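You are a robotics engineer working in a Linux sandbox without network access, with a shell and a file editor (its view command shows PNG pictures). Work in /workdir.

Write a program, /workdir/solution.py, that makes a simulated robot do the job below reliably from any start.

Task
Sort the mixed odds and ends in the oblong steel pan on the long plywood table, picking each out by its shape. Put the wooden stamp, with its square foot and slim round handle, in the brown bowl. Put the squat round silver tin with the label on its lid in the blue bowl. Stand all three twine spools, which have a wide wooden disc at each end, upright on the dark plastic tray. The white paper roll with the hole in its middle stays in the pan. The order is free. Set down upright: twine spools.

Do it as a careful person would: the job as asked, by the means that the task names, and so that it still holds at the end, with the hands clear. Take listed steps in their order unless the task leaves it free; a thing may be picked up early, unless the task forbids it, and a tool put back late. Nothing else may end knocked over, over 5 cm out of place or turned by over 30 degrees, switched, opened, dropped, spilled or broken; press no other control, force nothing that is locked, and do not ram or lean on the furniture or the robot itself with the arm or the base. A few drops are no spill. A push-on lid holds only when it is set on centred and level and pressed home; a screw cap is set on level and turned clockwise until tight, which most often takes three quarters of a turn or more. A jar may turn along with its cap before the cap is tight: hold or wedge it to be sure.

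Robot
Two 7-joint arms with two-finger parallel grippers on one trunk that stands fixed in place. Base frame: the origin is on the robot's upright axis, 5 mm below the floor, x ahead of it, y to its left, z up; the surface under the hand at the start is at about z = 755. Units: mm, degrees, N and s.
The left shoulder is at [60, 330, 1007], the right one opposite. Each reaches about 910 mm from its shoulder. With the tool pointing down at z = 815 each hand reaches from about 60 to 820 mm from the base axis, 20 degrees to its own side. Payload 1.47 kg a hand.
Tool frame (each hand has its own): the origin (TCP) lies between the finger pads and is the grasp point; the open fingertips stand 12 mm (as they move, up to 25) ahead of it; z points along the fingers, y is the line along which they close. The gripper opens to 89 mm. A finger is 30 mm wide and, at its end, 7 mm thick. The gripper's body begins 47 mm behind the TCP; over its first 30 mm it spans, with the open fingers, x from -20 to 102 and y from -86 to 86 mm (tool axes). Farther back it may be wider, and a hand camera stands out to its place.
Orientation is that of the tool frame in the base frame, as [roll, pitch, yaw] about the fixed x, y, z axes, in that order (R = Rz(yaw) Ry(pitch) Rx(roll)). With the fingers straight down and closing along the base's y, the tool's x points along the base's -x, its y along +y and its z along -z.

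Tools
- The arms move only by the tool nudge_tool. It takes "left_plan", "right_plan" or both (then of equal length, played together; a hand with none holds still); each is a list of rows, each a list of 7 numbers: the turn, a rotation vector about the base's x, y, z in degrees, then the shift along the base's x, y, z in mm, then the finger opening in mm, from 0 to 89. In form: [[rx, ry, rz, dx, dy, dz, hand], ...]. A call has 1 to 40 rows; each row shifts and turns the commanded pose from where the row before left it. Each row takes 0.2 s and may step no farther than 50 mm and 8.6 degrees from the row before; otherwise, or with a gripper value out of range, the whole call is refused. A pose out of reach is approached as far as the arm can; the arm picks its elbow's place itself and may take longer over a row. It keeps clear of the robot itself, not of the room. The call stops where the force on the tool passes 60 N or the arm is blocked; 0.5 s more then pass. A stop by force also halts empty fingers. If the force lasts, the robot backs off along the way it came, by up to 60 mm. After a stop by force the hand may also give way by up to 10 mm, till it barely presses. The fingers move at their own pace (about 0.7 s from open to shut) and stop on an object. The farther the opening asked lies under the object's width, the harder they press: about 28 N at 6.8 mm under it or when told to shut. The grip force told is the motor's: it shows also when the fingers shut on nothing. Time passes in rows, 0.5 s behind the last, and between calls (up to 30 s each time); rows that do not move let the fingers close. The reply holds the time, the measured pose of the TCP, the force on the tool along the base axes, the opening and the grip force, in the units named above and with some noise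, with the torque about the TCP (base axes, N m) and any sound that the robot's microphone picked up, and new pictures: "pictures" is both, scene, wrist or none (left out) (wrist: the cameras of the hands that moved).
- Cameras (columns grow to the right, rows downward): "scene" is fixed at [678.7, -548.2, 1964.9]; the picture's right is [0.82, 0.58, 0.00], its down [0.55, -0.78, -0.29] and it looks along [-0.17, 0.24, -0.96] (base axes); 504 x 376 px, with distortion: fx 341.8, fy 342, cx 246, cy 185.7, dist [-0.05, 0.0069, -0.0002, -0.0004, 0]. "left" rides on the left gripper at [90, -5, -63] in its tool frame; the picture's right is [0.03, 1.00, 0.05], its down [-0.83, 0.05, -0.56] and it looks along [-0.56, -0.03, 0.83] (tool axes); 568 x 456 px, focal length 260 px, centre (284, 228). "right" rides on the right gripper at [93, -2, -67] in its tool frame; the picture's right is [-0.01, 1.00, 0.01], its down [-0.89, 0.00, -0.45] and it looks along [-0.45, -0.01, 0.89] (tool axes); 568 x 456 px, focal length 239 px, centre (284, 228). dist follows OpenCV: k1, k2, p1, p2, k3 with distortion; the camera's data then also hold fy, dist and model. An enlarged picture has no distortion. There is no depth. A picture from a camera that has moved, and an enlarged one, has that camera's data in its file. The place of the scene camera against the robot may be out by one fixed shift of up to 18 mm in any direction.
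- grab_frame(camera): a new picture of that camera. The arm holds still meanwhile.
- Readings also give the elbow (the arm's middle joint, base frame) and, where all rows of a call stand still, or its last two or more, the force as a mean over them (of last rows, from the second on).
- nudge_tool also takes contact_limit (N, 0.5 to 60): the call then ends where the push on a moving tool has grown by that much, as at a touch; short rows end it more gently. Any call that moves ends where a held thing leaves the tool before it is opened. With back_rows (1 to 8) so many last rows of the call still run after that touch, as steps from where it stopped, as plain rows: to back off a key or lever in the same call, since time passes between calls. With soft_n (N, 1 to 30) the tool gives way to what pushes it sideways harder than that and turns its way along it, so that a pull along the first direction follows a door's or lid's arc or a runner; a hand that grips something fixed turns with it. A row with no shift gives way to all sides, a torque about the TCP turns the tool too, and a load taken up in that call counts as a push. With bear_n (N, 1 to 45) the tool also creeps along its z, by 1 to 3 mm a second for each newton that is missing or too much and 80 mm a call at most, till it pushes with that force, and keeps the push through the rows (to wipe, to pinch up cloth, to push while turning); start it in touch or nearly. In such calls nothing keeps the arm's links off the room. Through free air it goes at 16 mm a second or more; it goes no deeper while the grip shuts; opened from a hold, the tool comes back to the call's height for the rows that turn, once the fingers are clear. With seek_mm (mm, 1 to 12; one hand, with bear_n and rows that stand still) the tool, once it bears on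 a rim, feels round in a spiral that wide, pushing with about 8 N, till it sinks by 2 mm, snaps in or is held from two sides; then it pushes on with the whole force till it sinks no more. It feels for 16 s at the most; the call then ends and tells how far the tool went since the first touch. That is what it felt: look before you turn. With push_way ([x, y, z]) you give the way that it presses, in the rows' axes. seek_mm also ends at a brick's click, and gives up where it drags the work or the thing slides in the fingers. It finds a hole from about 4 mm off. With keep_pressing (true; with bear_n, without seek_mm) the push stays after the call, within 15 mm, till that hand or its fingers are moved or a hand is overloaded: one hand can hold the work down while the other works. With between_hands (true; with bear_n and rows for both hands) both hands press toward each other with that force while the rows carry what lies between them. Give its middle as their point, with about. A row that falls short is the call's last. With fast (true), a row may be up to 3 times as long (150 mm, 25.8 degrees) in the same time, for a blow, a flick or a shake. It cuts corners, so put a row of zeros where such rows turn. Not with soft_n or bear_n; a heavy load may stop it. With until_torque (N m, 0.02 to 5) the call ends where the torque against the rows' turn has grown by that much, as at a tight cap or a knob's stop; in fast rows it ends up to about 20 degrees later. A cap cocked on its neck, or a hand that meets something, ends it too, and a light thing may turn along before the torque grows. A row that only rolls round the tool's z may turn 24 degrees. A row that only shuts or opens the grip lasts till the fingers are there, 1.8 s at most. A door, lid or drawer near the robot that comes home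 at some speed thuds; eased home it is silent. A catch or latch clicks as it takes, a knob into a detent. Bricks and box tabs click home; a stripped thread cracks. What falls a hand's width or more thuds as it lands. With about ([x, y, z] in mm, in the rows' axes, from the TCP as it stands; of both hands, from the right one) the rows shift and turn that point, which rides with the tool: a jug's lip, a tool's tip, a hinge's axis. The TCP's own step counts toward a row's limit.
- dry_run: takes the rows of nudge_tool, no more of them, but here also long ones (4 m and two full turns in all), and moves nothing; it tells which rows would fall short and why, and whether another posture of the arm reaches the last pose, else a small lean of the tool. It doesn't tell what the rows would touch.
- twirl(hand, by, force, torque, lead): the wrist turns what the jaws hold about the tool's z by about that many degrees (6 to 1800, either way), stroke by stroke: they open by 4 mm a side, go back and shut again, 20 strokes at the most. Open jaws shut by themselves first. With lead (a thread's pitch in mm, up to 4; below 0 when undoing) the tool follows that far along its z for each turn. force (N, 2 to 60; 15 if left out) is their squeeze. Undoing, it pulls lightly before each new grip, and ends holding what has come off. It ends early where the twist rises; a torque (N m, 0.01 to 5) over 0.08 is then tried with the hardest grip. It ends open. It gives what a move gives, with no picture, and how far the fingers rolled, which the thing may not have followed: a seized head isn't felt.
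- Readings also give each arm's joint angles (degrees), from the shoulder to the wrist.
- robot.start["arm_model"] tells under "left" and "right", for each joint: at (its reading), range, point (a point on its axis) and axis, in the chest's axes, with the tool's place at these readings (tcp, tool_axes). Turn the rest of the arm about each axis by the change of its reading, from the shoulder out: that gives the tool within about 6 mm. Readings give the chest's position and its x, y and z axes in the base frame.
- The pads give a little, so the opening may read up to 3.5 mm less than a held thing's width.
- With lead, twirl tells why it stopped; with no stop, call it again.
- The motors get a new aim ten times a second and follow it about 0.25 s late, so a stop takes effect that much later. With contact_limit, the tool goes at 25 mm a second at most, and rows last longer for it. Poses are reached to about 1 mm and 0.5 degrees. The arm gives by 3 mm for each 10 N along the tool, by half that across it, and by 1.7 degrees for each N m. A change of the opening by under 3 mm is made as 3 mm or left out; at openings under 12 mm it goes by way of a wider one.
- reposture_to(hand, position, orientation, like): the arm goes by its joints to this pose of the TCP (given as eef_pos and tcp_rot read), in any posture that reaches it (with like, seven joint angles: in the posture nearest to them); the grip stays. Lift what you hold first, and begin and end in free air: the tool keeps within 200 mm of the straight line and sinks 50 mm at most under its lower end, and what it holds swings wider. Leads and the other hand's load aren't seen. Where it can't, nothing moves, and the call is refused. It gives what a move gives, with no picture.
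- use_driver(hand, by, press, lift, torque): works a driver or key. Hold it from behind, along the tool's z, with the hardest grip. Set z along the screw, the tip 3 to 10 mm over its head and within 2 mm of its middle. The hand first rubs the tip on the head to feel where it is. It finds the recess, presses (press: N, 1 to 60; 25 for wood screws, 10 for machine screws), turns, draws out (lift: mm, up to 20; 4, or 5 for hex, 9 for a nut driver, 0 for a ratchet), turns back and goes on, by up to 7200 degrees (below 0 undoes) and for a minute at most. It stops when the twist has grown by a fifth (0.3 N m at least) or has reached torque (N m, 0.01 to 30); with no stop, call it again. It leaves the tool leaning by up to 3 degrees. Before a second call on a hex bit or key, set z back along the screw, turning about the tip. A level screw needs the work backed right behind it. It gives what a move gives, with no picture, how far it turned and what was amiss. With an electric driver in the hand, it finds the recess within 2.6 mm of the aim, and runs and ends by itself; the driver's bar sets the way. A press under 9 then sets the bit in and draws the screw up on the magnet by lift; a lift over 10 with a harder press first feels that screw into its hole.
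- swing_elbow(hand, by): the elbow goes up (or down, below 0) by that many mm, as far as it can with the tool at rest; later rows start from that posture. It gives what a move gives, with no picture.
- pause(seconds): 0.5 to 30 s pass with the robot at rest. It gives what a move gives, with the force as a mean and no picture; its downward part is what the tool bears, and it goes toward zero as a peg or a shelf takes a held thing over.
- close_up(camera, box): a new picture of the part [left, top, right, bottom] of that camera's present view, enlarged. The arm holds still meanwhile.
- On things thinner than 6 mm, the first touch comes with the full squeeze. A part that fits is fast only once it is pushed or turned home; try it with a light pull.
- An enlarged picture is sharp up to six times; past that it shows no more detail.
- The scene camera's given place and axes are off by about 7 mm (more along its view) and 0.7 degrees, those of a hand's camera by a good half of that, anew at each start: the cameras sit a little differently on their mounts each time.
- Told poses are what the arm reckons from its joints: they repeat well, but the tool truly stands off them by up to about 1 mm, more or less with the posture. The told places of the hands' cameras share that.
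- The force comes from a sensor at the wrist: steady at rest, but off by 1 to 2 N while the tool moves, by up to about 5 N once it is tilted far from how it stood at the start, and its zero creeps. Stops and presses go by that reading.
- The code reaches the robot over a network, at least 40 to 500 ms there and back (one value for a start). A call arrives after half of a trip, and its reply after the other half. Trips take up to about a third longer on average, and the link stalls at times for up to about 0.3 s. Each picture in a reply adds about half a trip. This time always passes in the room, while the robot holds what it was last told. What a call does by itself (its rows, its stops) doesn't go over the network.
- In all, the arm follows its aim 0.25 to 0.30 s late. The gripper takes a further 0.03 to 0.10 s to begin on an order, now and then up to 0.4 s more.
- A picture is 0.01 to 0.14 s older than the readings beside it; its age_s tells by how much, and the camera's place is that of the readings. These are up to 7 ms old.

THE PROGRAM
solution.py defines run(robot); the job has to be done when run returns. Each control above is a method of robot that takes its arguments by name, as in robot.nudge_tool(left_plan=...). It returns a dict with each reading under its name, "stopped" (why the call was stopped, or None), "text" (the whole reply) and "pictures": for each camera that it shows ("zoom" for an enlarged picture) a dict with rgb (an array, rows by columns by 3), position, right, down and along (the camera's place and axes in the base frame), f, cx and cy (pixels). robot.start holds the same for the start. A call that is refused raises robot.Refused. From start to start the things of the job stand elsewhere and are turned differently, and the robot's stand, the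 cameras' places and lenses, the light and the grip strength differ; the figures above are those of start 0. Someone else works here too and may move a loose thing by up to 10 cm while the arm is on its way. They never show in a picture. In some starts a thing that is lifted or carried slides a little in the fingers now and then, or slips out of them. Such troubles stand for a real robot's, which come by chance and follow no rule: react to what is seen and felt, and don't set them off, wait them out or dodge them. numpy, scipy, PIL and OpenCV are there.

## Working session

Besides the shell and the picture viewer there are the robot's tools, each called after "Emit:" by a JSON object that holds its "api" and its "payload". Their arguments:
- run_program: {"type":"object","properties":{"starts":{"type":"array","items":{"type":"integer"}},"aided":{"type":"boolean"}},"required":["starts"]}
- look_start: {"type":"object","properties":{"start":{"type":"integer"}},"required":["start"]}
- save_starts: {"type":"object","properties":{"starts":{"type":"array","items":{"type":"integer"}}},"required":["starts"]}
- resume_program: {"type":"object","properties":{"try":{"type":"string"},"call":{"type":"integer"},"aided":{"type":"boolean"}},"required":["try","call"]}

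Start 0 reads:
time_s: 0.0
left_eef_pos: [462.7, -9.9, 1064.6]
left_tcp_rot: [-180.0, 0.0, 180.0]
left_force: [0.0, 0.0, 0.0]
left_torque: [0.0, 0.0, 0.0]
left_grip_width: 88.8
left_grip_force: 0.1
left_joint angles: [28.9, 9.8, 12.6, 89.2, -2.2, 81.2, -138.3]
left_elbow: [142.0, 271.0, 1286.9]
right_eef_pos: [423.5, -440.2, 1106.8]
right_tcp_rot: [179.9, -0.1, -180.0]
right_force: [0.0, 0.0, 0.0]
right_torque: [0.0, 0.0, 0.0]
right_grip_width: 88.8
right_grip_force: 0.1
right_joint angles: [-76.0, -28.7, 44.0, 111.7, 19.5, 89.9, 144.2]
right_elbow: [69.1, -217.0, 1282.0]
chest position: [0.0, -0.2, 1007.0]
chest axes: [[1.0, -0.0001, 0.0], [0.0001, 1.0, 0.0], [0.0, 0.0, 1.0]]
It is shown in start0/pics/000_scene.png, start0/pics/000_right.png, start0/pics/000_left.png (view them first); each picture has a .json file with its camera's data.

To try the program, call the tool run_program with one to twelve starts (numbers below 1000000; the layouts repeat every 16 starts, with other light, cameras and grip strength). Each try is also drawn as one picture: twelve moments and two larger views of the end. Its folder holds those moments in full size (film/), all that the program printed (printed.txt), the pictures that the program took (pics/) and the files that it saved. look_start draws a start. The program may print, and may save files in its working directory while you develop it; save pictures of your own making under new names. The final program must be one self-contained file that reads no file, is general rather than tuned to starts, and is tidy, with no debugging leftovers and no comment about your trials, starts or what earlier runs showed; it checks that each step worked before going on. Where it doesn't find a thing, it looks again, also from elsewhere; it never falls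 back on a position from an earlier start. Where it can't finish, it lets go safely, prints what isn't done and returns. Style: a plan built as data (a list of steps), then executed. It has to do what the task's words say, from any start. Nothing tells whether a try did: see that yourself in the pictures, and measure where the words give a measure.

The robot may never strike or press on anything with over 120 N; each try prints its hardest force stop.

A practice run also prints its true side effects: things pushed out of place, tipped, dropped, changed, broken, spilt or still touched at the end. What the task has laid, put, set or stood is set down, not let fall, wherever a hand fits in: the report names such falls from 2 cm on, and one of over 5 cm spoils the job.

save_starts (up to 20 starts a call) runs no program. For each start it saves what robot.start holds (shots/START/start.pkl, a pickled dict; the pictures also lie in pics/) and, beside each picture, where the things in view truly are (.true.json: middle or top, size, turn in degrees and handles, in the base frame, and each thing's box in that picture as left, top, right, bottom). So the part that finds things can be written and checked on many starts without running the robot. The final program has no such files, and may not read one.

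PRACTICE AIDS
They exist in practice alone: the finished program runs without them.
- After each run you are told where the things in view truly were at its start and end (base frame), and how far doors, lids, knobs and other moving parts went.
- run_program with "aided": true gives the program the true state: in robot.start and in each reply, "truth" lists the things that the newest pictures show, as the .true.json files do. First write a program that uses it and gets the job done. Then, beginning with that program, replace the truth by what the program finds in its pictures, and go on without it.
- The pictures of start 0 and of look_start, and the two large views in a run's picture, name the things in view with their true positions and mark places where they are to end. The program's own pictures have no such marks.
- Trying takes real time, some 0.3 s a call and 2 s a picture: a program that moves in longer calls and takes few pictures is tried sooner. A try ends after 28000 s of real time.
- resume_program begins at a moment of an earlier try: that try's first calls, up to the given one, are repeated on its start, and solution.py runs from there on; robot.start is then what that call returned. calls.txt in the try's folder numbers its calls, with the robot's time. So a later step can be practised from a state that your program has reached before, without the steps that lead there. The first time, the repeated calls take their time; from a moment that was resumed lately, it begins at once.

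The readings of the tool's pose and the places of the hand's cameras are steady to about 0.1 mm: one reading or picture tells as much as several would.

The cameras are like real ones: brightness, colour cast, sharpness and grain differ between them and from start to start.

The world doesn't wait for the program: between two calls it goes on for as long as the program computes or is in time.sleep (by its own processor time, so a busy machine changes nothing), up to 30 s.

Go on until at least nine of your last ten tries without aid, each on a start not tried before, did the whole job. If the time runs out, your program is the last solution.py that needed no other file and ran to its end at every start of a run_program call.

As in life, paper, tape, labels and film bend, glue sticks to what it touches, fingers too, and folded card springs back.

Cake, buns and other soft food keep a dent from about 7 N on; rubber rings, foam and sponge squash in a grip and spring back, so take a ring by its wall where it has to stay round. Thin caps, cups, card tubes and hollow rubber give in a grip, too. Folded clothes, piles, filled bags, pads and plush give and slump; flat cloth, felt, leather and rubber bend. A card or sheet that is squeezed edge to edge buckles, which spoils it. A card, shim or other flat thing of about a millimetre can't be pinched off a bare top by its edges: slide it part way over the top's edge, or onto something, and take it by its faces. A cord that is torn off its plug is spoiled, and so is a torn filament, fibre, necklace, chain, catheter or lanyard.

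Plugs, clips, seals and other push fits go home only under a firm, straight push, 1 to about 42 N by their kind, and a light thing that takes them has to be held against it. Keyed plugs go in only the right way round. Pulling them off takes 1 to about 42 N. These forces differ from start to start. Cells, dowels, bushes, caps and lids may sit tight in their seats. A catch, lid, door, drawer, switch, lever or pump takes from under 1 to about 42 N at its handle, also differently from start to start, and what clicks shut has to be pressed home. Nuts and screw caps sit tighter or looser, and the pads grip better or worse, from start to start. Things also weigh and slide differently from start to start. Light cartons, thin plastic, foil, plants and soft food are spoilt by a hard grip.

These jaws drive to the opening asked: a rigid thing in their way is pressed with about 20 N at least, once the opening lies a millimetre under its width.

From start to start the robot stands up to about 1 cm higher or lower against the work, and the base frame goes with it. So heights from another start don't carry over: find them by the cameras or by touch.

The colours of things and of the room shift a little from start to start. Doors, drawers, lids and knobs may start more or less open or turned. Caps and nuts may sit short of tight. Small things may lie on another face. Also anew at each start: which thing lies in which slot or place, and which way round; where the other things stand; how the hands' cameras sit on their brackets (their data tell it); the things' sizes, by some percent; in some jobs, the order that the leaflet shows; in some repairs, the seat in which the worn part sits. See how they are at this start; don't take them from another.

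```bash
cd /workdir; ls -laR . | head -50; cat start0/pics/*.json; nproc; python3 -c "import cv2, numpy, scipy; print(cv2.__version__, numpy.__version__, scipy.__version__)"
```

```text
.:
total 16
drwxr-xr-x  4 agent agent 4096 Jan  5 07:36 .
drwxr-xr-x 22 root  root  4096 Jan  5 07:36 ..
drwxr-xr-x  2 agent agent 4096 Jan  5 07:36 pics
drwxr-xr-x  3 agent agent 4096 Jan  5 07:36 start0

./pics:
total 8
drwxr-xr-x 2 agent agent 4096 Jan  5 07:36 .
drwxr-xr-x 4 agent agent 4096 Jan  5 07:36 ..

./start0:
total 12
drwxr-xr-x 3 agent agent 4096 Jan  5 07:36 .
drwxr-xr-x 4 agent agent 4096 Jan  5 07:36 ..
drwxr-xr-x 2 agent agent 4096 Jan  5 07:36 pics

./start0/pics:
total 1136
drwxr-xr-x 2 agent agent   4096 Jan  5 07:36 .
drwxr-xr-x 3 agent agent   4096 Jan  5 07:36 ..
-rw-r--r-- 1 agent agent    197 Jan  1  1970 000_left.json
-rw-r--r-- 1 agent agent 438780 Jan  1  1970 000_left.png
-rw-r--r-- 1 agent agent    199 Jan  1  1970 000_right.json
-rw-r--r-- 1 agent agent 409883 Jan  1  1970 000_right.png
-rw-r--r-- 1 agent agent    273 Jan  1  1970 000_scene.json
-rw-r--r-- 1 agent agent 286357 Jan  1  1970 000_scene.png
{"position": [373.1, -13.2, 1127.9], "right": [-0.0285, 0.9981, -0.0553], "down": [0.8254, 0.0546, 0.562], "along": [0.5639, -0.0296, -0.8253], "f": 259.5, "cx": 284.0, "cy": 228.0, "age_s": 0.032}{"position": [331.0, -442.4, 1172.8], "right": [0.0083, 0.9999, -0.0095], "down": [0.8914, -0.0031, 0.4531], "along": [0.4531, -0.0122, -0.8914], "f": 238.7, "cx": 284.0, "cy": 228.0, "age_s": 0.046}{"position": [678.7, -548.2, 1964.9], "right": [0.8155, 0.5787, 0.0], "down": [0.5541, -0.7808, -0.2885], "along": [-0.167, 0.2353, -0.9575], "f": 341.8, "cx": 246.0, "cy": 185.7, "fy": 342.0, "dist": [-0.05, 0.0069, -0.0002, -0.0004, 0], "model": "radial", "age_s": 0.092}2
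4.12.0 2.3.5 1.16.1
```

View /workdir/start0/pics/000_scene.png

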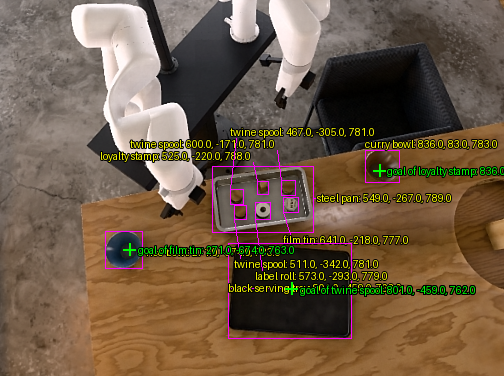

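View /workdir/start0/pics/000_right.png

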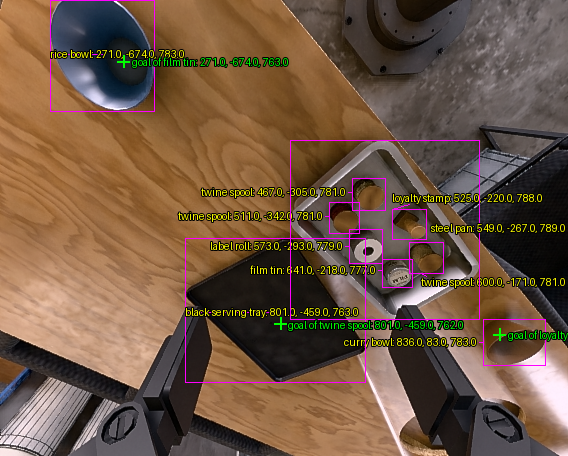

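View /workdir/start0/pics/000_left.png

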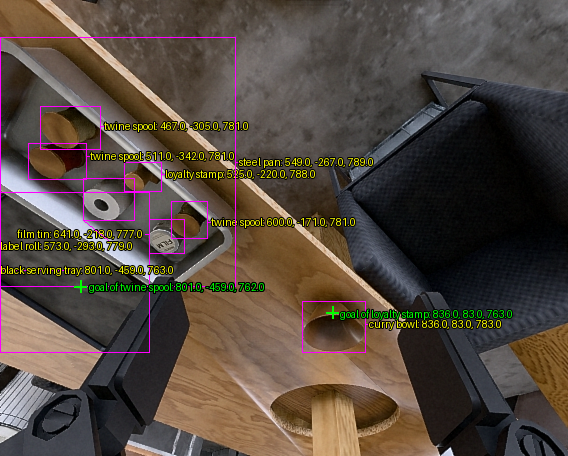

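Emit:
{"api": "save_starts", "payload": {"starts": [0,1,2,3,4,5,6,7,8,9,10,11,12,13,14,15,16,17,18,19]}}

```text
shots/0: start.pkl, pics/000_scene.true.json, pics/000_right.true.json, pics/000_left.true.json
shots/1: start.pkl, pics/000_scene.true.json, pics/000_right.true.json, pics/000_left.true.json
shots/2: start.pkl, pics/000_scene.true.json, pics/000_right.true.json, pics/000_left.true.json
shots/3: start.pkl, pics/000_scene.true.json, pics/000_right.true.json, pics/000_left.true.json
shots/4: start.pkl, pics/000_scene.true.json, pics/000_right.true.json, pics/000_left.true.json
shots/5: start.pkl, pics/000_scene.true.json, pics/000_right.true.json, pics/000_left.true.json
shots/6: start.pkl, pics/000_scene.true.json, pics/000_right.true.json, pics/000_left.true.json
shots/7: start.pkl, pics/000_scene.true.json, pics/000_right.true.json, pics/000_left.true.json
shots/8: start.pkl, pics/000_scene.true.json, pics/000_right.true.json, pics/000_left.true.json
shots/9: start.pkl, pics/000_scene.true.json, pics/000_right.true.json, pics/000_left.true.json
shots/10: start.pkl, pics/000_scene.true.json, pics/000_right.true.json, pics/000_left.true.json
shots/11: start.pkl, pics/000_scene.true.json, pics/000_right.true.json, pics/000_left.true.json
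shots/12: start.pkl, pics/000_scene.true.json, pics/000_right.true.json, pics/000_left.true.json
shots/13: start.pkl, pics/000_scene.true.json, pics/000_right.true.json, pics/000_left.true.json
shots/14: start.pkl, pics/000_scene.true.json, pics/000_right.true.json, pics/000_left.true.json
shots/15: start.pkl, pics/000_scene.true.json, pics/000_right.true.json, pics/000_left.true.json
shots/16: start.pkl, pics/000_scene.true.json, pics/000_right.true.json, pics/000_left.true.json
shots/17: start.pkl, pics/000_scene.true.json, pics/000_right.true.json, pics/000_left.true.json
shots/18: start.pkl, pics/000_scene.true.json, pics/000_right.true.json, pics/000_left.true.json
shots/19: start.pkl, pics/000_scene.true.json, pics/000_right.true.json, pics/000_left.true.json
```

```bash
cd /workdir; ls shots/0 shots/0/pics; cat shots/0/pics/000_scene.true.json; echo; python3 -c "
import pickle
d=pickle.load(open('shots/0/start.pkl','rb'))
for k,v in d.items():
    if k=='pictures':
        for c,p in v.items(): print(c,{a:(b if a!='rgb' else b.shape) for a,b in p.items()})
    else: print(k,v)
"
```

```text
shots/0:
pics
start.pkl

shots/0/pics:
000_left.json
000_left.png
000_left.true.json
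000_right.json
000_right.png
000_right.true.json
000_scene.json
000_scene.png
000_scene.true.json
{"time_s": 0.0, "things": [{"name": "loyalty stamp", "centre": [525.0, -220.0, 788.0], "size": [32.0, 32.0, 58.0], "yaw": 152.0, "tilt": 0, "foot_top_z": [759.0, 817.0], "box": [257, 181, 268, 194]}, {"name": "curry bowl", "centre": [836.0, 83.0, 783.0], "size": [124.0, 118.0, 57.0], "yaw": -166.0, "tilt": 0, "foot_top_z": [755.0, 812.0], "box": [365, 150, 399, 182]}, {"name": "film tin", "centre": [641.0, -218.0, 777.0], "size": [50.0, 50.0, 35.0], "yaw": -62.0, "tilt": 0, "foot_top_z": [759.0, 794.0], "box": [283, 197, 298, 212]}, {"name": "rice bowl", "centre": [271.0, -674.0, 783.0], "size": [124.0, 118.0, 57.0], "yaw": -106.0, "tilt": 0, "foot_top_z": [755.0, 812.0], "box": [105, 231, 142, 268]}, {"name": "twine spool", "centre": [600.0, -171.0, 781.0], "size": [44.0, 42.0, 44.0], "yaw": 78.0, "tilt": 0, "foot_top_z": [759.0, 803.0], "box": [281, 180, 295, 195]}, {"name": "black serving tray", "centre": [801.0, -459.0, 763.0], "size": [280.0, 400.0, 16.0], "yaw": -59.0, "tilt": 0, "foot_top_z": [755.0, 771.0], "box": [228, 243, 351, 338]}, {"name": "twine spool", "centre": [511.0, -342.0, 781.0], "size": [44.0, 42.0, 44.0], "yaw": -28.0, "tilt": 0, "foot_top_z": [759.0, 803.0], "box": [234, 205, 246, 219]}, {"name": "twine spool", "centre": [467.0, -305.0, 781.0], "size": [44.0, 42.0, 44.0], "yaw": 7.0, "tilt": 0, "foot_top_z": [759.0, 803.0], "box": [230, 189, 243, 204]}, {"name": "label roll", "centre": [573.0, -293.0, 779.0], "size": [52.0, 52.0, 40.0], "yaw": -47.0, "tilt": 0, "foot_top_z": [759.0, 799.0], "box": [255, 202, 270, 219]}, {"name": "steel pan", "centre": [549.0, -267.0, 789.0], "size": [178.0, 314.0, 68.0], "yaw": -47.0, "tilt": 0, "foot_top_z": [755.0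, 823.0], "box": [212, 166, 313, 232]}]}
stopped None
text time_s: 0.0
left_eef_pos: [462.7, -9.9, 1064.6]
left_tcp_rot: [-180.0, 0.0, 180.0]
left_force: [0.0, 0.0, 0.0]
left_torque: [0.0, 0.0, 0.0]
left_grip_width: 88.8
left_grip_force: 0.1
left_joint angles: [28.9, 9.8, 12.6, 89.2, -2.2, 81.2, -138.3]
left_elbow: [142.0, 271.0, 1286.9]
right_eef_pos: [423.5, -440.2, 1106.8]
right_tcp_rot: [179.9, -0.1, -180.0]
right_force: [0.0, 0.0, 0.0]
right_torque: [0.0, 0.0, 0.0]
right_grip_width: 88.8
right_grip_force: 0.1
right_joint angles: [-76.0, -28.7, 44.0, 111.7, 19.5, 89.9, 144.2]
right_elbow: [69.1, -217.0, 1282.0]
chest position: [0.0, -0.2, 1007.0]
chest axes: [[1.0, -0.0001, 0.0], [0.0001, 1.0, 0.0], [0.0, 0.0, 1.0]]
time_s 0.0
left_eef_pos [462.7, -9.9, 1064.6]
left_tcp_rot [-180.0, 0.0, 180.0]
left_force [0.0, 0.0, 0.0]
left_torque [0.0, 0.0, 0.0]
left_grip_width 88.8
left_grip_force 0.1
left_joint angles [28.9, 9.8, 12.6, 89.2, -2.2, 81.2, -138.3]
left_elbow [142.0, 271.0, 1286.9]
right_eef_pos [423.5, -440.2, 1106.8]
right_tcp_rot [179.9, -0.1, -180.0]
right_force [0.0, 0.0, 0.0]
right_torque [0.0, 0.0, 0.0]
right_grip_width 88.8
right_grip_force 0.1
right_joint angles [-76.0, -28.7, 44.0, 111.7, 19.5, 89.9, 144.2]
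right_elbow [69.1, -217.0, 1282.0]
chest position [0.0, -0.2, 1007.0]
chest axes [[1.0, -0.0001, 0.0], [0.0001, 1.0, 0.0], [0.0, 0.0, 1.0]]
scene {'position': array([ 678.7, -548.2, 1964.9]), 'right': array([0.8155, 0.5787, 0.    ]), 'down': array([ 0.5541, -0.7808, -0.2885]), 'along': array([-0.167 ,  0.2353, -0.9575]), 'f': 341.8, 'cx': 246.0, 'cy': 185.7, 'fy': 342.0, 'dist': array([-0.05  ,  0.0069, -0.0002, -0.0004,  0.    ]), 'model': 'radial', 'age_s': 0.092, 'rgb': (376, 504, 3)}
right {'position': array([ 331. , -442.4, 1172.8]), 'right': array([ 0.0083,  0.9999, -0.0095]), 'down': array([ 0.8914, -0.0031,  0.4531]), 'along': array([ 0.4531, -0.0122, -0.8914]), 'f': 238.7, 'cx': 284.0, 'cy': 228.0, 'age_s': 0.046, 'rgb': (456, 568, 3)}
left {'position': array([ 373.1,  -13.2, 1127.9]), 'right': array([-0.0285,  0.9981, -0.0553]), 'down': array([0.8254, 0.0546, 0.562 ]), 'along': array([ 0.5639, -0.0296, -0.8253]), 'f': 259.5, 'cx': 284.0, 'cy': 228.0, 'age_s': 0.032, 'rgb': (456, 568, 3)}
arm_model {'left': {'at': [28.87, 9.79, 12.64, 89.23, -2.16, 81.23, -138.35], 'range': [[-175.0, 175.0], [-116.0, 118.0], [-175.0, 175.0], [-3.0, 181.0], [-175.0, 175.0], [-95.0, 178.0], [-175.0, 175.0]], 'point': [[60.0, 330.0, 0.0], [60.0, 330.0, 0.0], [103.6, 306.0, 288.7], [142.3, 271.5, 280.0], [405.9, 40.8, 304.3], [405.9, 40.8, 304.3], [462.7, -9.7, 207.3]], 'axis': [[0.0, 0.0, -1.0], [0.4828, 0.8757, 0.0], [-0.1489, 0.0821, -0.9854], [0.6599, 0.7504, -0.0372], [-0.7384, 0.6569, 0.1526], [0.6647, 0.7471, 0.0001], [0.0001, -0.0001, 1.0]], 'slides': [False, False, False, False, False, False, False], 'tcp': [462.7, -9.6, 57.5], 'tool_axes': [[-1.0, 0.0001, 0.0001], [0.0001, 1.0, 0.0001], [-0.0001, 0.0001, -1.0]]}, 'right': {'at': [-75.97, -28.74, 44.02, 111.75, 19.53, 89.9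, 144.21], 'range': [[-175.0, 175.0], [-116.0, 118.0], [-175.0, 175.0], [-3.0, 181.0], [-175.0, 175.0], [-95.0, 178.0], [-175.0, 175.0]], 'point': [[60.0, -330.0, 0.0], [60.0, -330.0, 0.0], [25.8, -193.3, 256.9], [69.3, -216.6, 275.1], [362.5, -396.0, 346.8], [362.5, -396.0, 346.8], [424.0, -440.2, 249.7]], 'axis': [[0.0, 0.0, 1.0], [0.9702, 0.2424, 0.0], [-0.1166, 0.4665, 0.8768], [0.55, 0.7654, -0.3341], [0.8113, -0.5846, -0.0037], [0.5846, 0.8113, 0.0002], [-0.0016, 0.0014, -1.0]], 'slides': [False, False, False, False, False, False, False], 'tcp': [423.8, -440.0, 99.9], 'tool_axes': [[-1.0, -0.0002, 0.0016], [-0.0002, 1.0, 0.0014], [-0.0016, 0.0014, -1.0]]}}
```

```bash
cd /workdir; mkdir -p dev; cat > dev/mont.py <<'E'
import pickle, numpy as np, cv2, sys
def load(s): return pickle.load(open(f'/workdir/shots/{s}/start.pkl','rb'))
if __name__=='__main__':
  for cam in ['scene','left','right']:
    for part in range(2):
        ims=[]
        for s in range(part*8,part*8+8):
            im=load(s)['pictures'][cam]['rgb'][...,::-1].copy()
            cv2.putText(im,str(s),(5,20),0,0.7,(0,255,255),2)
            ims.append(im)
        ims.append(np.zeros_like(im))
        cv2.imwrite(f'/workdir/dev/m_{cam}{part}.png',np.vstack([np.hstack(ims[i*3:i*3+3]) for i in range(3)]))
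E
python3 dev/mont.py
```

```text
(no output)
```

View /workdir/dev/m_scene0.png

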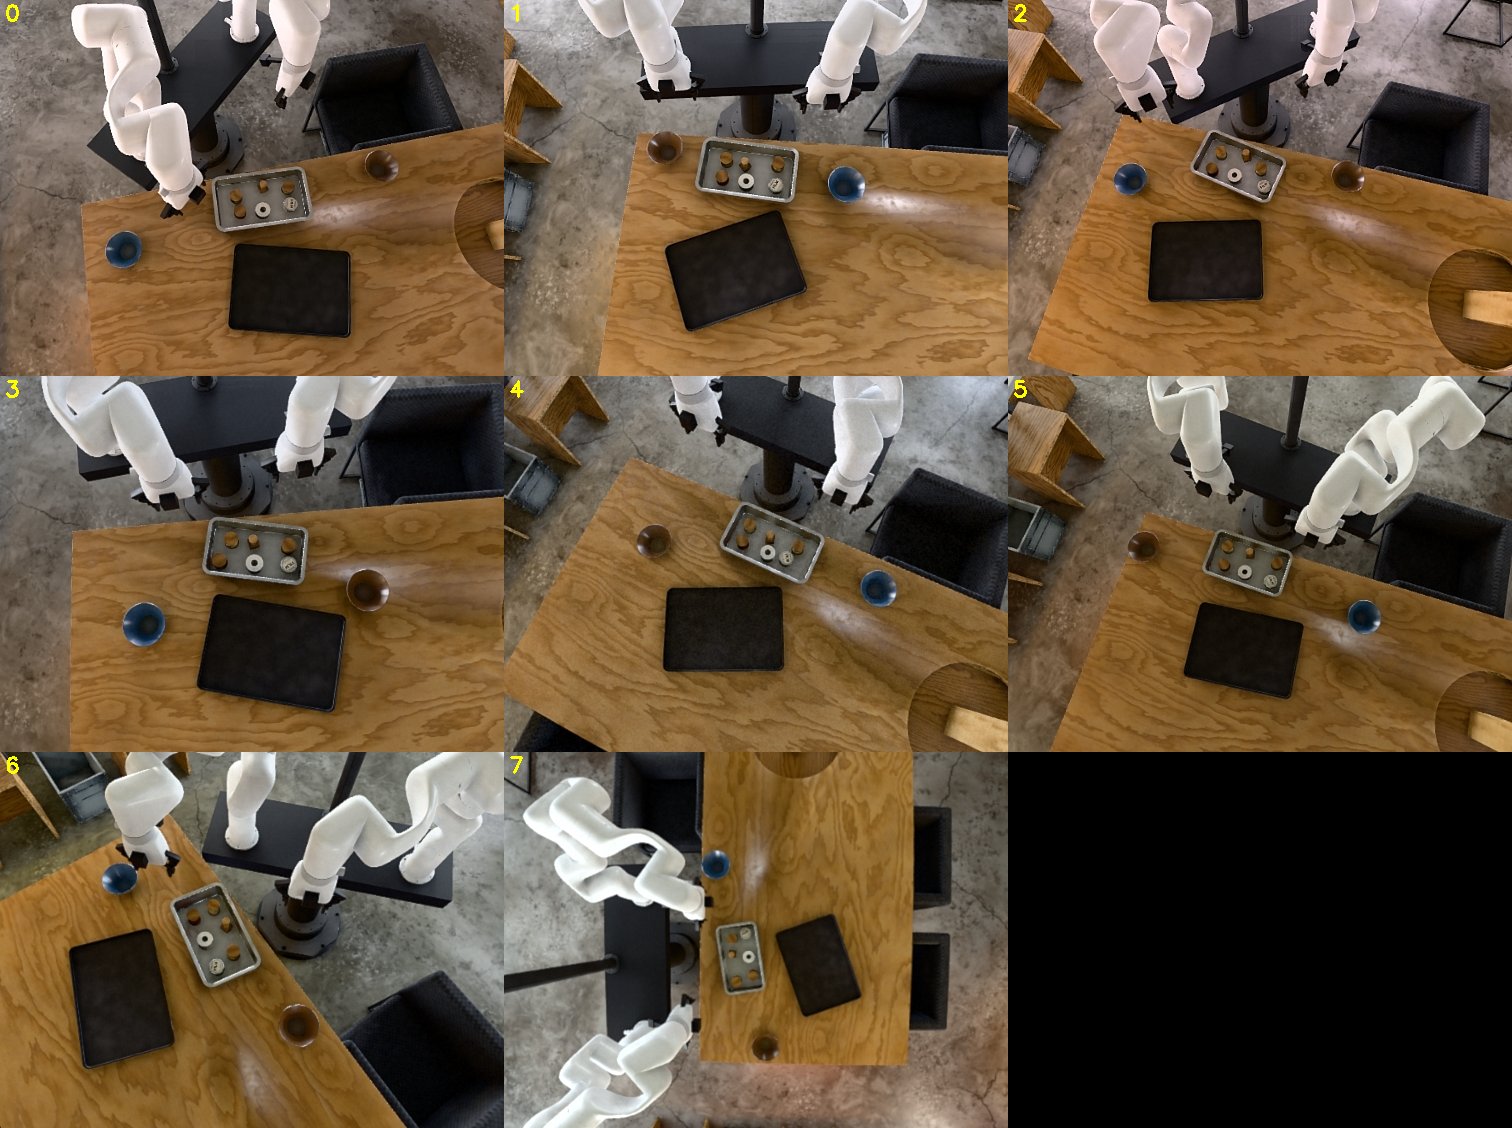

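View /workdir/dev/m_scene1.png

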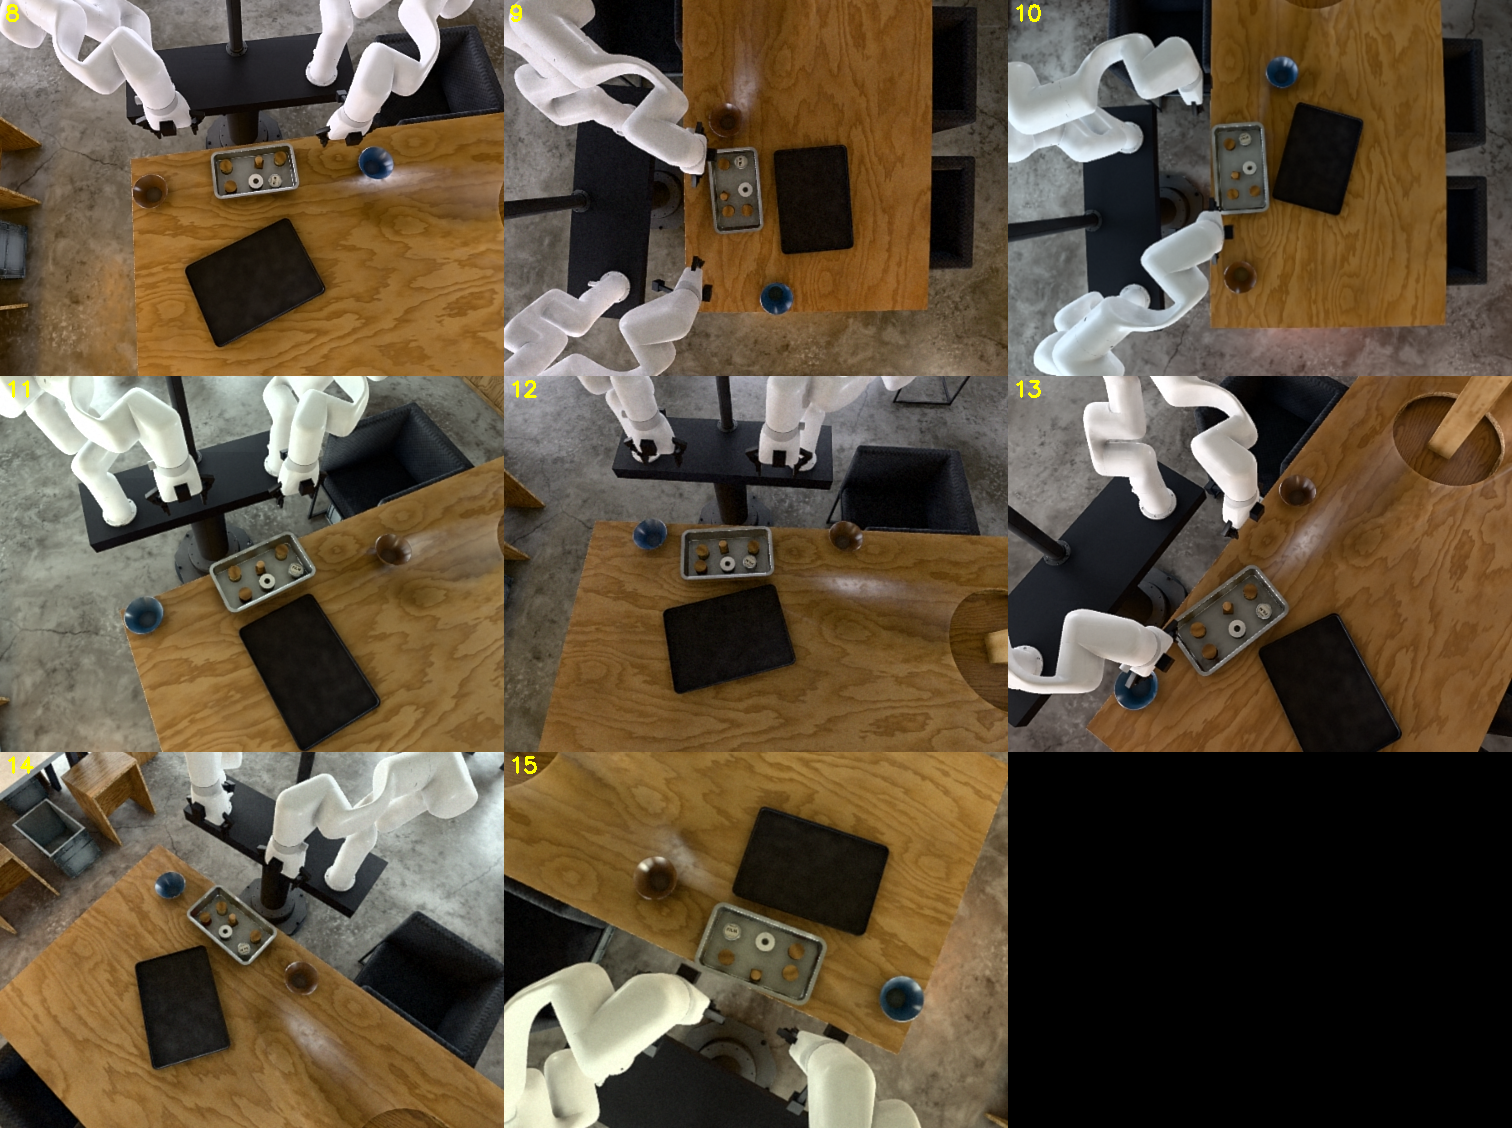

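```bash
cd /workdir; cat > dev/tr.py <<'E'
import json,pickle,sys
def truth(s):
    out={}
    for c in ['scene','left','right']:
        for t in json.load(open(f'/workdir/shots/{s}/pics/000_{c}.true.json'))['things']:
            out.setdefault((t['name'],tuple(t['centre'])),dict(t,cams=''))['cams']+=c[0]
    return [out[k] for k in sorted(out)]
if __name__=='__main__':
  for s in range(20):
    d=pickle.load(open(f'/workdir/shots/{s}/start.pkl','rb'))
    print('---',s,d['left_eef_pos'],d['left_tcp_rot'],d['right_eef_pos'],d['right_tcp_rot'],d['pictures']['scene']['position'],d['pictures']['scene']['f'])
    for t in truth(s):
        print('   ',t['name'][:12].ljust(12),[int(v) for v in t['centre']],[int(v) for v in t['size']],int(t['yaw']),t['tilt'],[int(v) for v in t['foot_top_z']],t['cams'])
E
python3 dev/tr.py
```

```text
--- 0 [462.7, -9.9, 1064.6] [-180.0, 0.0, 180.0] [423.5, -440.2, 1106.8] [179.9, -0.1, -180.0] [ 678.7 -548.2 1964.9] 341.8
    black servin [801, -459, 763] [280, 400, 16] -59 0 [755, 771] slr
    curry bowl   [836, 83, 783] [124, 118, 57] -166 0 [755, 812] slr
    film tin     [641, -218, 777] [50, 50, 35] -62 0 [759, 794] slr
    label roll   [573, -293, 779] [52, 52, 40] -47 0 [759, 799] slr
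    loyalty stam [525, -220, 788] [32, 32, 58] 152 0 [759, 817] slr
    rice bowl    [271, -674, 783] [124, 118, 57] -106 0 [755, 812] slr
    steel pan    [549, -267, 789] [178, 314, 68] -47 0 [755, 823] slr
    twine spool  [467, -305, 781] [44, 42, 44] 7 0 [759, 803] slr
    twine spool  [511, -342, 781] [44, 42, 44] -28 0 [759, 803] slr
    twine spool  [600, -171, 781] [44, 42, 44] 78 0 [759, 803] slr
--- 1 [439.8, 145.7, 1057.2] [180.0, 0.1, -179.9] [394.6, -242.3, 1073.3] [-180.0, 0.0, 180.0] [ 893.1  -64.7 1874.9] 336.1
    black servin [840, -115, 758] [280, 400, 16] 16 0 [750, 766] slr
    curry bowl   [429, -339, 778] [124, 118, 57] 48 0 [750, 806] slr
    film tin     [574, 33, 771] [50, 50, 35] 147 0 [754, 789] slr
    label roll   [558, -67, 774] [52, 52, 40] -11 0 [754, 794] slr
    loyalty stam [493, -68, 783] [32, 32, 58] 36 0 [754, 812] slr
    rice bowl    [586, 264, 778] [124, 118, 57] -123 0 [750, 806] slr
    steel pan    [523, -60, 783] [175, 308, 67] -11 0 [750, 816] slr
    twine spool  [474, -131, 776] [44, 42, 44] -91 0 [754, 798] slr
    twine spool  [499, 44, 776] [44, 42, 44] -75 0 [754, 798] slr
    twine spool  [538, -147, 776] [44, 42, 44] 92 0 [754, 798] slr
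--- 2 [462.7, -5.2, 1056.5] [-180.0, 0.0, -179.9] [354.1, -480.5, 1119.9] [-180.0, 0.0, -180.0] [ 885.6 -428.  1893.2] 313.6
    black servin [748, -560, 750] [280, 400, 16] -25 0 [742, 758] slr
    curry bowl   [716, 37, 771] [124, 118, 57] -133 0 [742, 799] slr
    film tin     [606, -255, 764] [50, 50, 35] 98 0 [746, 781] slr
    label roll   [519, -335, 766] [52, 52, 40] -51 0 [746, 786] slr
    loyalty stam [464, -259, 775] [32, 32, 58] 174 0 [746, 804] slr
    rice bowl    [361, -686, 771] [124, 118, 57] -171 0 [742, 799] slr
    steel pan    [496, -308, 775] [173, 305, 66] -51 0 [742, 808] slr
    twine spool  [410, -341, 768] [44, 42, 44] -155 0 [746, 790] slr
    twine spool  [456, -399, 768] [44, 42, 44] 20 0 [746, 790] slr
    twine spool  [537, -233, 768] [44, 42, 44] 147 0 [746, 790] slr
--- 3 [425.2, 182.7, 1022.5] [180.0, 0.0, 179.9] [450.1, -106.4, 1038.5] [180.0, 0.0, -179.9] [ 805.7   13.1 1847.6] 362.3
    black servin [841, 52, 752] [280, 400, 16] -21 0 [744, 760] slr
    curry bowl   [721, 355, 772] [124, 118, 57] -163 0 [744, 800] slr
    film tin     [601, 148, 765] [50, 50, 35] -67 0 [748, 783] slr
    label roll   [578, 49, 768] [52, 52, 40] -18 0 [748, 788] slr
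    loyalty stam [510, 58, 777] [32, 32, 58] 7 0 [748, 806] slr
    rice bowl    [696, -293, 772] [124, 118, 57] 167 0 [744, 800] slr
    steel pan    [545, 59, 774] [160, 282, 61] -18 0 [744, 805] slr
    twine spool  [492, -6, 770] [44, 42, 44] 110 0 [748, 792] slr
    twine spool  [544, 159, 770] [44, 42, 44] 73 0 [748, 792] slr
    twine spool  [550, -52, 770] [44, 42, 44] -180 0 [748, 792] slr
--- 4 [440.6, 361.3, 1028.8] [-180.0, 0.0, -180.0] [461.6, -35.8, 1115.4] [-180.0, 0.0, 180.0] [ 888.1  349.6 1862.7] 316.0
    black servin [894, 203, 763] [280, 400, 16] 27 0 [755, 771] slr
    curry bowl   [739, -150, 784] [124, 118, 57] -29 0 [755, 812] slr
    film tin     [587, 289, 777] [50, 50, 35] 38 0 [759, 794] slr
    label roll   [599, 223, 779] [52, 52, 40] 1 0 [759, 799] slr
    loyalty stam [542, 205, 788] [32, 32, 58] 108 0 [759, 817] slr
    rice bowl    [550, 613, 784] [124, 118, 57] 0 0 [755, 812] slr
    steel pan    [564, 222, 789] [175, 309, 67] 1 0 [755, 822] slr
    twine spool  [531, 308, 781] [44, 42, 44] 51 0 [759, 803] slr
    twine spool  [534, 119, 781] [44, 42, 44] -164 0 [759, 803] slr
    twine spool  [600, 125, 781] [44, 42, 44] -66 0 [759, 803] slr
--- 5 [399.3, 234.0, 1093.2] [-179.9, 0.0, -180.0] [386.0, -65.7, 1105.4] [180.0, -0.1, 179.9] [ 699.9  214.8 1910.5] 301.2
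    black servin [780, 178, 761] [280, 400, 16] -168 0 [753, 769] slr
    curry bowl   [587, -331, 781] [124, 118, 57] 55 0 [753, 809] slr
    film tin     [511, 167, 774] [50, 50, 35] 48 0 [757, 792] slr
    label roll   [518, 65, 777] [52, 52, 40] 5 0 [757, 797] slr
    loyalty stam [441, 52, 786] [32, 32, 58] 108 0 [757, 815] slr
    rice bowl    [498, 536, 781] [124, 118, 57] 53 0 [753, 809] slr
    steel pan    [483, 62, 785] [166, 294, 64] 5 0 [753, 816] slr
    twine spool  [438, 162, 779] [44, 42, 44] -86 0 [757, 801] slr
    twine spool  [453, -38, 779] [44, 42, 44] -97 0 [757, 801] slr
    twine spool  [523, -21, 779] [44, 42, 44] -48 0 [757, 801] slr
--- 6 [455.9, -80.3, 1049.8] [180.0, 0.0, -179.9] [421.0, -500.7, 1018.1] [-180.0, -0.1, 179.9] [ 888.1 -153.4 1840.9] 346.2
    black servin [743, -580, 751] [280, 400, 16] -62 0 [743, 759] slr
    curry bowl   [722, -12, 771] [124, 118, 57] -133 0 [743, 799] slr
    film tin     [593, -297, 764] [50, 50, 35] -175 0 [747, 782] slr
    label roll   [513, -355, 767] [52, 52, 40] -53 0 [747, 787] slr
    loyalty stam [443, -300, 776] [32, 32, 58] -28 0 [747, 805] slr
    rice bowl    [363, -696, 771] [124, 118, 57] 48 0 [743, 799] slr
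    steel pan    [492, -327, 777] [177, 313, 68] -53 0 [743, 810] slr
    twine spool  [389, -358, 769] [44, 42, 44] 91 0 [747, 791] slr
    twine spool  [439, -414, 769] [44, 42, 44] 21 0 [747, 791] slr
    twine spool  [534, -255, 769] [44, 42, 44] -17 0 [747, 791] slr
--- 7 [402.3, 229.1, 1040.8] [180.0, 0.0, -180.0] [367.3, -135.9, 1079.7] [-180.0, -0.1, 180.0] [ 603.5  120.1 1964.5] 267.6
    black servin [857, -9, 763] [280, 400, 16] 19 0 [755, 771] slr
    curry bowl   [620, -361, 783] [124, 118, 57] -122 0 [755, 811] slr
    film tin     [535, 136, 776] [50, 50, 35] 32 0 [758, 793] slr
    label roll   [549, 35, 778] [52, 52, 40] 8 0 [758, 798] slr
    loyalty stam [476, 46, 787] [32, 32, 58] 85 0 [758, 816] slr
    rice bowl    [411, 432, 783] [124, 118, 57] -112 0 [755, 811] slr
    steel pan    [515, 30, 785] [161, 283, 61] 8 0 [755, 816] slr
    twine spool  [478, 113, 780] [44, 42, 44] 168 0 [758, 802] slr
    twine spool  [495, -75, 780] [44, 42, 44] 50 0 [758, 802] slr
    twine spool  [567, -47, 780] [44, 42, 44] 85 0 [758, 802] slr
--- 8 [470.3, 253.1, 1011.9] [180.0, 0.0, 180.0] [415.5, -204.3, 1077.0] [-179.9, 0.0, 179.9] [ 830.3  -40.9 1885.4] 320.0
    black servin [827, -43, 752] [280, 400, 16] -161 0 [744, 760] slr
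    curry bowl   [491, -365, 772] [124, 118, 57] 140 0 [744, 801] slr
    film tin     [503, 73, 765] [50, 50, 35] 165 0 [748, 783] slr
    label roll   [497, 4, 768] [52, 52, 40] 1 0 [748, 788] slr
    loyalty stam [425, 25, 777] [32, 32, 58] 166 0 [748, 806] slr
    rice bowl    [487, 436, 772] [124, 118, 57] -172 0 [744, 801] slr
    steel pan    [462, 4, 774] [159, 281, 61] 1 0 [744, 805] slr
    twine spool  [419, 103, 770] [44, 42, 44] -106 0 [748, 792] slr
    twine spool  [427, -95, 770] [44, 42, 44] 18 0 [748, 792] slr
    twine spool  [506, -87, 770] [44, 42, 44] -51 0 [748, 792] slr
--- 9 [417.6, 199.5, 1038.9] [-180.0, 0.0, -179.9] [434.6, -158.3, 1023.0] [180.0, 0.0, -179.8] [ 577.2  150.9 1869.2] 290.6
    black servin [809, 92, 763] [280, 400, 16] -170 0 [755, 771] slr
    curry bowl   [453, 353, 783] [124, 118, 57] 23 0 [755, 812] slr
    film tin     [520, 208, 776] [50, 50, 35] 95 0 [759, 794] slr
    label roll   [546, 108, 779] [52, 52, 40] 10 0 [759, 799] slr
    loyalty stam [471, 76, 788] [32, 32, 58] -113 0 [759, 817] slr
    rice bowl    [701, -286, 783] [124, 118, 57] 15 0 [755, 812] slr
    steel pan    [512, 101, 786] [165, 291, 63] 10 0 [755, 818] slr
    twine spool  [457, 194, 781] [44, 42, 44] 118 0 [759, 803] slr
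    twine spool  [491, 21, 781] [44, 42, 44] 104 0 [759, 803] slr
    twine spool  [559, 31, 781] [44, 42, 44] 176 0 [759, 803] slr
--- 10 [413.8, 390.1, 1047.9] [180.0, 0.0, -180.0] [462.6, -11.5, 1118.8] [-180.0, 0.0, -180.0] [ 585.2   87.3 1974.2] 304.5
    black servin [825, 207, 761] [280, 400, 16] -18 0 [753, 769] slr
    curry bowl   [500, -235, 781] [124, 118, 57] -126 0 [753, 809] slr
    film tin     [540, 292, 774] [50, 50, 35] 19 0 [757, 792] slr
    label roll   [553, 179, 777] [52, 52, 40] 1 0 [757, 797] slr
    loyalty stam [497, 154, 786] [32, 32, 58] -103 0 [757, 815] slr
    rice bowl    [695, 544, 781] [124, 118, 57] -147 0 [753, 809] slr
    steel pan    [518, 179, 787] [183, 322, 70] 1 0 [753, 822] slr
    twine spool  [479, 275, 779] [44, 42, 44] -77 0 [757, 801] slr
    twine spool  [484, 82, 779] [44, 42, 44] -56 0 [757, 801] slr
    twine spool  [569, 90, 779] [44, 42, 44] -62 0 [757, 801] slr
--- 11 [410.2, 213.6, 1021.4] [-179.9, -0.1, -180.0] [379.7, -95.1, 1102.1] [180.0, 0.0, 180.0] [ 954.  -106.8 1883. ] 347.3
    black servin [832, 101, 755] [280, 400, 16] 98 0 [747, 763] slr
    curry bowl   [585, 530, 775] [124, 118, 57] -91 0 [747, 803] slr
    film tin     [532, 192, 768] [50, 50, 35] 46 0 [751, 786] slr
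    label roll   [540, 84, 771] [52, 52, 40] 6 0 [751, 791] slr
    loyalty stam [483, 83, 780] [32, 32, 58] 177 0 [751, 809] slr
    rice bowl    [517, -324, 775] [124, 118, 57] -91 0 [747, 803] slr
    steel pan    [505, 80, 779] [171, 302, 65] 6 0 [747, 812] slr
    twine spool  [450, 173, 773] [44, 42, 44] -107 0 [751, 795] slr
    twine spool  [472, -6, 773] [44, 42, 44] 8 0 [751, 795] slr
    twine spool  [557, 1, 773] [44, 42, 44] 174 0 [751, 795] slr
--- 12 [407.0, 220.5, 1099.4] [180.0, 0.0, -180.0] [374.8, -112.6, 1076.5] [180.0, 0.0, -180.0] [ 977.7  207.7 1832. ] 312.3
    black servin [815, 95, 751] [280, 400, 16] -162 0 [743, 759] slr
    curry bowl   [440, 490, 771] [124, 118, 57] -70 0 [743, 799] slr
    film tin     [555, 151, 764] [50, 50, 35] -120 0 [747, 782] slr
    label roll   [571, 73, 767] [52, 52, 40] 7 0 [747, 787] slr
    loyalty stam [503, 51, 776] [32, 32, 58] -163 0 [747, 805] slr
    rice bowl    [480, -218, 771] [124, 118, 57] -119 0 [743, 799] slr
    steel pan    [536, 69, 776] [172, 304, 66] 7 0 [743, 808] slr
    twine spool  [497, 159, 769] [44, 42, 44] -96 0 [747, 791] slr
    twine spool  [527, -22, 769] [44, 42, 44] -96 0 [747, 791] slr
    twine spool  [587, -21, 769] [44, 42, 44] -23 0 [747, 791] slr
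--- 13 [426.6, 337.0, 1023.0] [180.0, 0.0, 180.0] [458.7, -62.6, 1022.8] [-180.0, 0.0, 180.0] [ 716.9  -14.6 2007.9] 399.9
    black servin [866, 113, 753] [280, 400, 16] 59 0 [745, 761] slr
    curry bowl   [453, 609, 774] [124, 118, 57] -171 0 [745, 802] slr
    film tin     [580, 207, 767] [50, 50, 35] 169 0 [750, 785] slr
    label roll   [543, 116, 770] [52, 52, 40] -19 0 [750, 790] slr
    loyalty stam [481, 155, 779] [32, 32, 58] 36 0 [750, 808] slr
    rice bowl    [398, -177, 774] [124, 118, 57] 108 0 [745, 802] slr
    steel pan    [509, 128, 779] [177, 312, 68] -19 0 [745, 813] slr
    twine spool  [445, 49, 772] [44, 42, 44] 63 0 [750, 794] slr
    twine spool  [511, 235, 772] [44, 42, 44] 73 0 [750, 794] slr
    twine spool  [512, 17, 772] [44, 42, 44] -37 0 [750, 794] slr
--- 14 [405.8, 221.9, 1083.3] [180.0, 0.0, 180.0] [388.8, -46.5, 1094.3] [180.0, 0.0, -179.9] [ 855.7  440.9 1831.4] 292.2
    black servin [869, 134, 755] [280, 400, 16] -37 0 [747, 763] slr
    curry bowl   [542, 436, 775] [124, 118, 57] -26 0 [747, 804] slr
    film tin     [570, 200, 768] [50, 50, 35] -32 0 [751, 786] slr
    label roll   [556, 102, 771] [52, 52, 40] -6 0 [751, 791] slr
    loyalty stam [497, 92, 780] [32, 32, 58] 159 0 [751, 809] slr
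    rice bowl    [529, -201, 775] [124, 118, 57] 66 0 [747, 804] slr
    steel pan    [521, 105, 780] [173, 306, 66] -6 0 [747, 813] slr
    twine spool  [481, 24, 773] [44, 42, 44] -122 0 [751, 795] slr
    twine spool  [502, 206, 773] [44, 42, 44] -150 0 [751, 795] slr
    twine spool  [556, 1, 773] [44, 42, 44] -126 0 [751, 795] slr
--- 15 [353.1, 170.0, 1114.5] [-179.9, 0.0, -180.0] [380.4, -93.5, 1096.6] [180.0, 0.0, 180.0] [ 450.1   66.6 1859.7] 385.7
    black servin [788, 77, 764] [280, 400, 16] -170 0 [756, 772] slr
    curry bowl   [550, 447, 784] [124, 118, 57] -107 0 [756, 813] slr
    film tin     [522, 190, 777] [50, 50, 35] -75 0 [760, 795] slr
    label roll   [540, 95, 780] [52, 52, 40] 8 0 [760, 800] slr
    loyalty stam [448, 75, 789] [32, 32, 58] -74 0 [760, 818] slr
    rice bowl    [579, -305, 784] [124, 118, 57] 148 0 [756, 813] slr
    steel pan    [505, 90, 789] [174, 308, 67] 8 0 [756, 823] slr
    twine spool  [452, 170, 782] [44, 42, 44] 164 0 [760, 804] slr
    twine spool  [498, -6, 782] [44, 42, 44] -23 0 [760, 804] slr
    twine spool  [558, 8, 782] [44, 42, 44] 130 0 [760, 804] slr
--- 16 [521.5, -9.9, 1029.9] [-180.0, 0.0, 180.0] [352.3, -401.5, 1100.6] [180.0, 0.0, -180.0] [ 552.  -253.7 1978.4] 298.6
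    black servin [801, -459, 763] [280, 400, 16] -59 0 [755, 771] slr
    curry bowl   [836, 83, 783] [124, 118, 57] -166 0 [755, 812] slr
    film tin     [641, -218, 777] [50, 50, 35] -62 0 [759, 794] slr
    label roll   [573, -293, 779] [52, 52, 40] -47 0 [759, 799] slr
    loyalty stam [525, -220, 788] [32, 32, 58] 152 0 [759, 817] slr
    rice bowl    [271, -674, 783] [124, 118, 57] -106 0 [755, 812] slr
    steel pan    [549, -267, 789] [178, 314, 68] -47 0 [755, 823] slr
    twine spool  [467, -305, 781] [44, 42, 44] 7 0 [759, 803] slr
    twine spool  [511, -342, 781] [44, 42, 44] -28 0 [759, 803] slr
    twine spool  [600, -171, 781] [44, 42, 44] 78 0 [759, 803] slr
--- 17 [368.4, 132.3, 1112.4] [179.9, -0.1, -179.9] [387.5, -252.4, 1094.9] [180.0, 0.0, -180.0] [ 970.8 -151.1 1844.1] 345.6
    black servin [840, -115, 758] [280, 400, 16] 16 0 [750, 766] slr
    curry bowl   [429, -339, 778] [124, 118, 57] 48 0 [750, 806] slr
    film tin     [574, 33, 771] [50, 50, 35] 147 0 [754, 789] slr
    label roll   [558, -67, 774] [52, 52, 40] -11 0 [754, 794] slr
    loyalty stam [493, -68, 783] [32, 32, 58] 36 0 [754, 812] slr
    rice bowl    [586, 264, 778] [124, 118, 57] -123 0 [750, 806] slr
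    steel pan    [523, -60, 783] [175, 308, 67] -11 0 [750, 816] slr
    twine spool  [474, -131, 776] [44, 42, 44] -91 0 [754, 798] slr
    twine spool  [499, 44, 776] [44, 42, 44] -75 0 [754, 798] slr
    twine spool  [538, -147, 776] [44, 42, 44] 92 0 [754, 798] slr
--- 18 [390.2, -38.5, 1099.0] [-180.0, 0.1, -179.8] [342.9, -449.1, 1119.8] [180.0, 0.0, 180.0] [ 794.3 -575.4 1898.6] 333.3
    black servin [748, -560, 750] [280, 400, 16] -25 0 [742, 758] slr
    curry bowl   [716, 37, 771] [124, 118, 57] -133 0 [742, 799] slr
    film tin     [606, -255, 764] [50, 50, 35] 98 0 [746, 781] slr
    label roll   [519, -335, 766] [52, 52, 40] -51 0 [746, 786] slr
    loyalty stam [464, -259, 775] [32, 32, 58] 174 0 [746, 804] slr
    rice bowl    [361, -686, 771] [124, 118, 57] -171 0 [742, 799] slr
    steel pan    [496, -308, 775] [173, 305, 66] -51 0 [742, 808] slr
    twine spool  [410, -341, 768] [44, 42, 44] -155 0 [746, 790] slr
    twine spool  [456, -399, 768] [44, 42, 44] 20 0 [746, 790] slr
    twine spool  [537, -233, 768] [44, 42, 44] 147 0 [746, 790] slr
--- 19 [406.5, 221.0, 1044.3] [-179.9, 0.0, -180.0] [430.8, -170.4, 1048.6] [179.9, 0.1, 179.9] [ 565.6   15.  1860. ] 325.9
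    black servin [841, 52, 752] [280, 400, 16] -21 0 [744, 760] slr
    curry bowl   [721, 355, 772] [124, 118, 57] -163 0 [744, 800] slr
    film tin     [601, 148, 765] [50, 50, 35] -67 0 [748, 783] slr
    label roll   [578, 49, 768] [52, 52, 40] -18 0 [748, 788] slr
    loyalty stam [510, 58, 777] [32, 32, 58] 7 0 [748, 806] slr
    rice bowl    [696, -293, 772] [124, 118, 57] 167 0 [744, 800] slr
    steel pan    [545, 59, 774] [160, 282, 61] -18 0 [744, 805] slr
    twine spool  [492, -6, 770] [44, 42, 44] 110 0 [748, 792] slr
    twine spool  [544, 159, 770] [44, 42, 44] 73 0 [748, 792] slr
    twine spool  [550, -52, 770] [44, 42, 44] -180 0 [748, 792] slr
```

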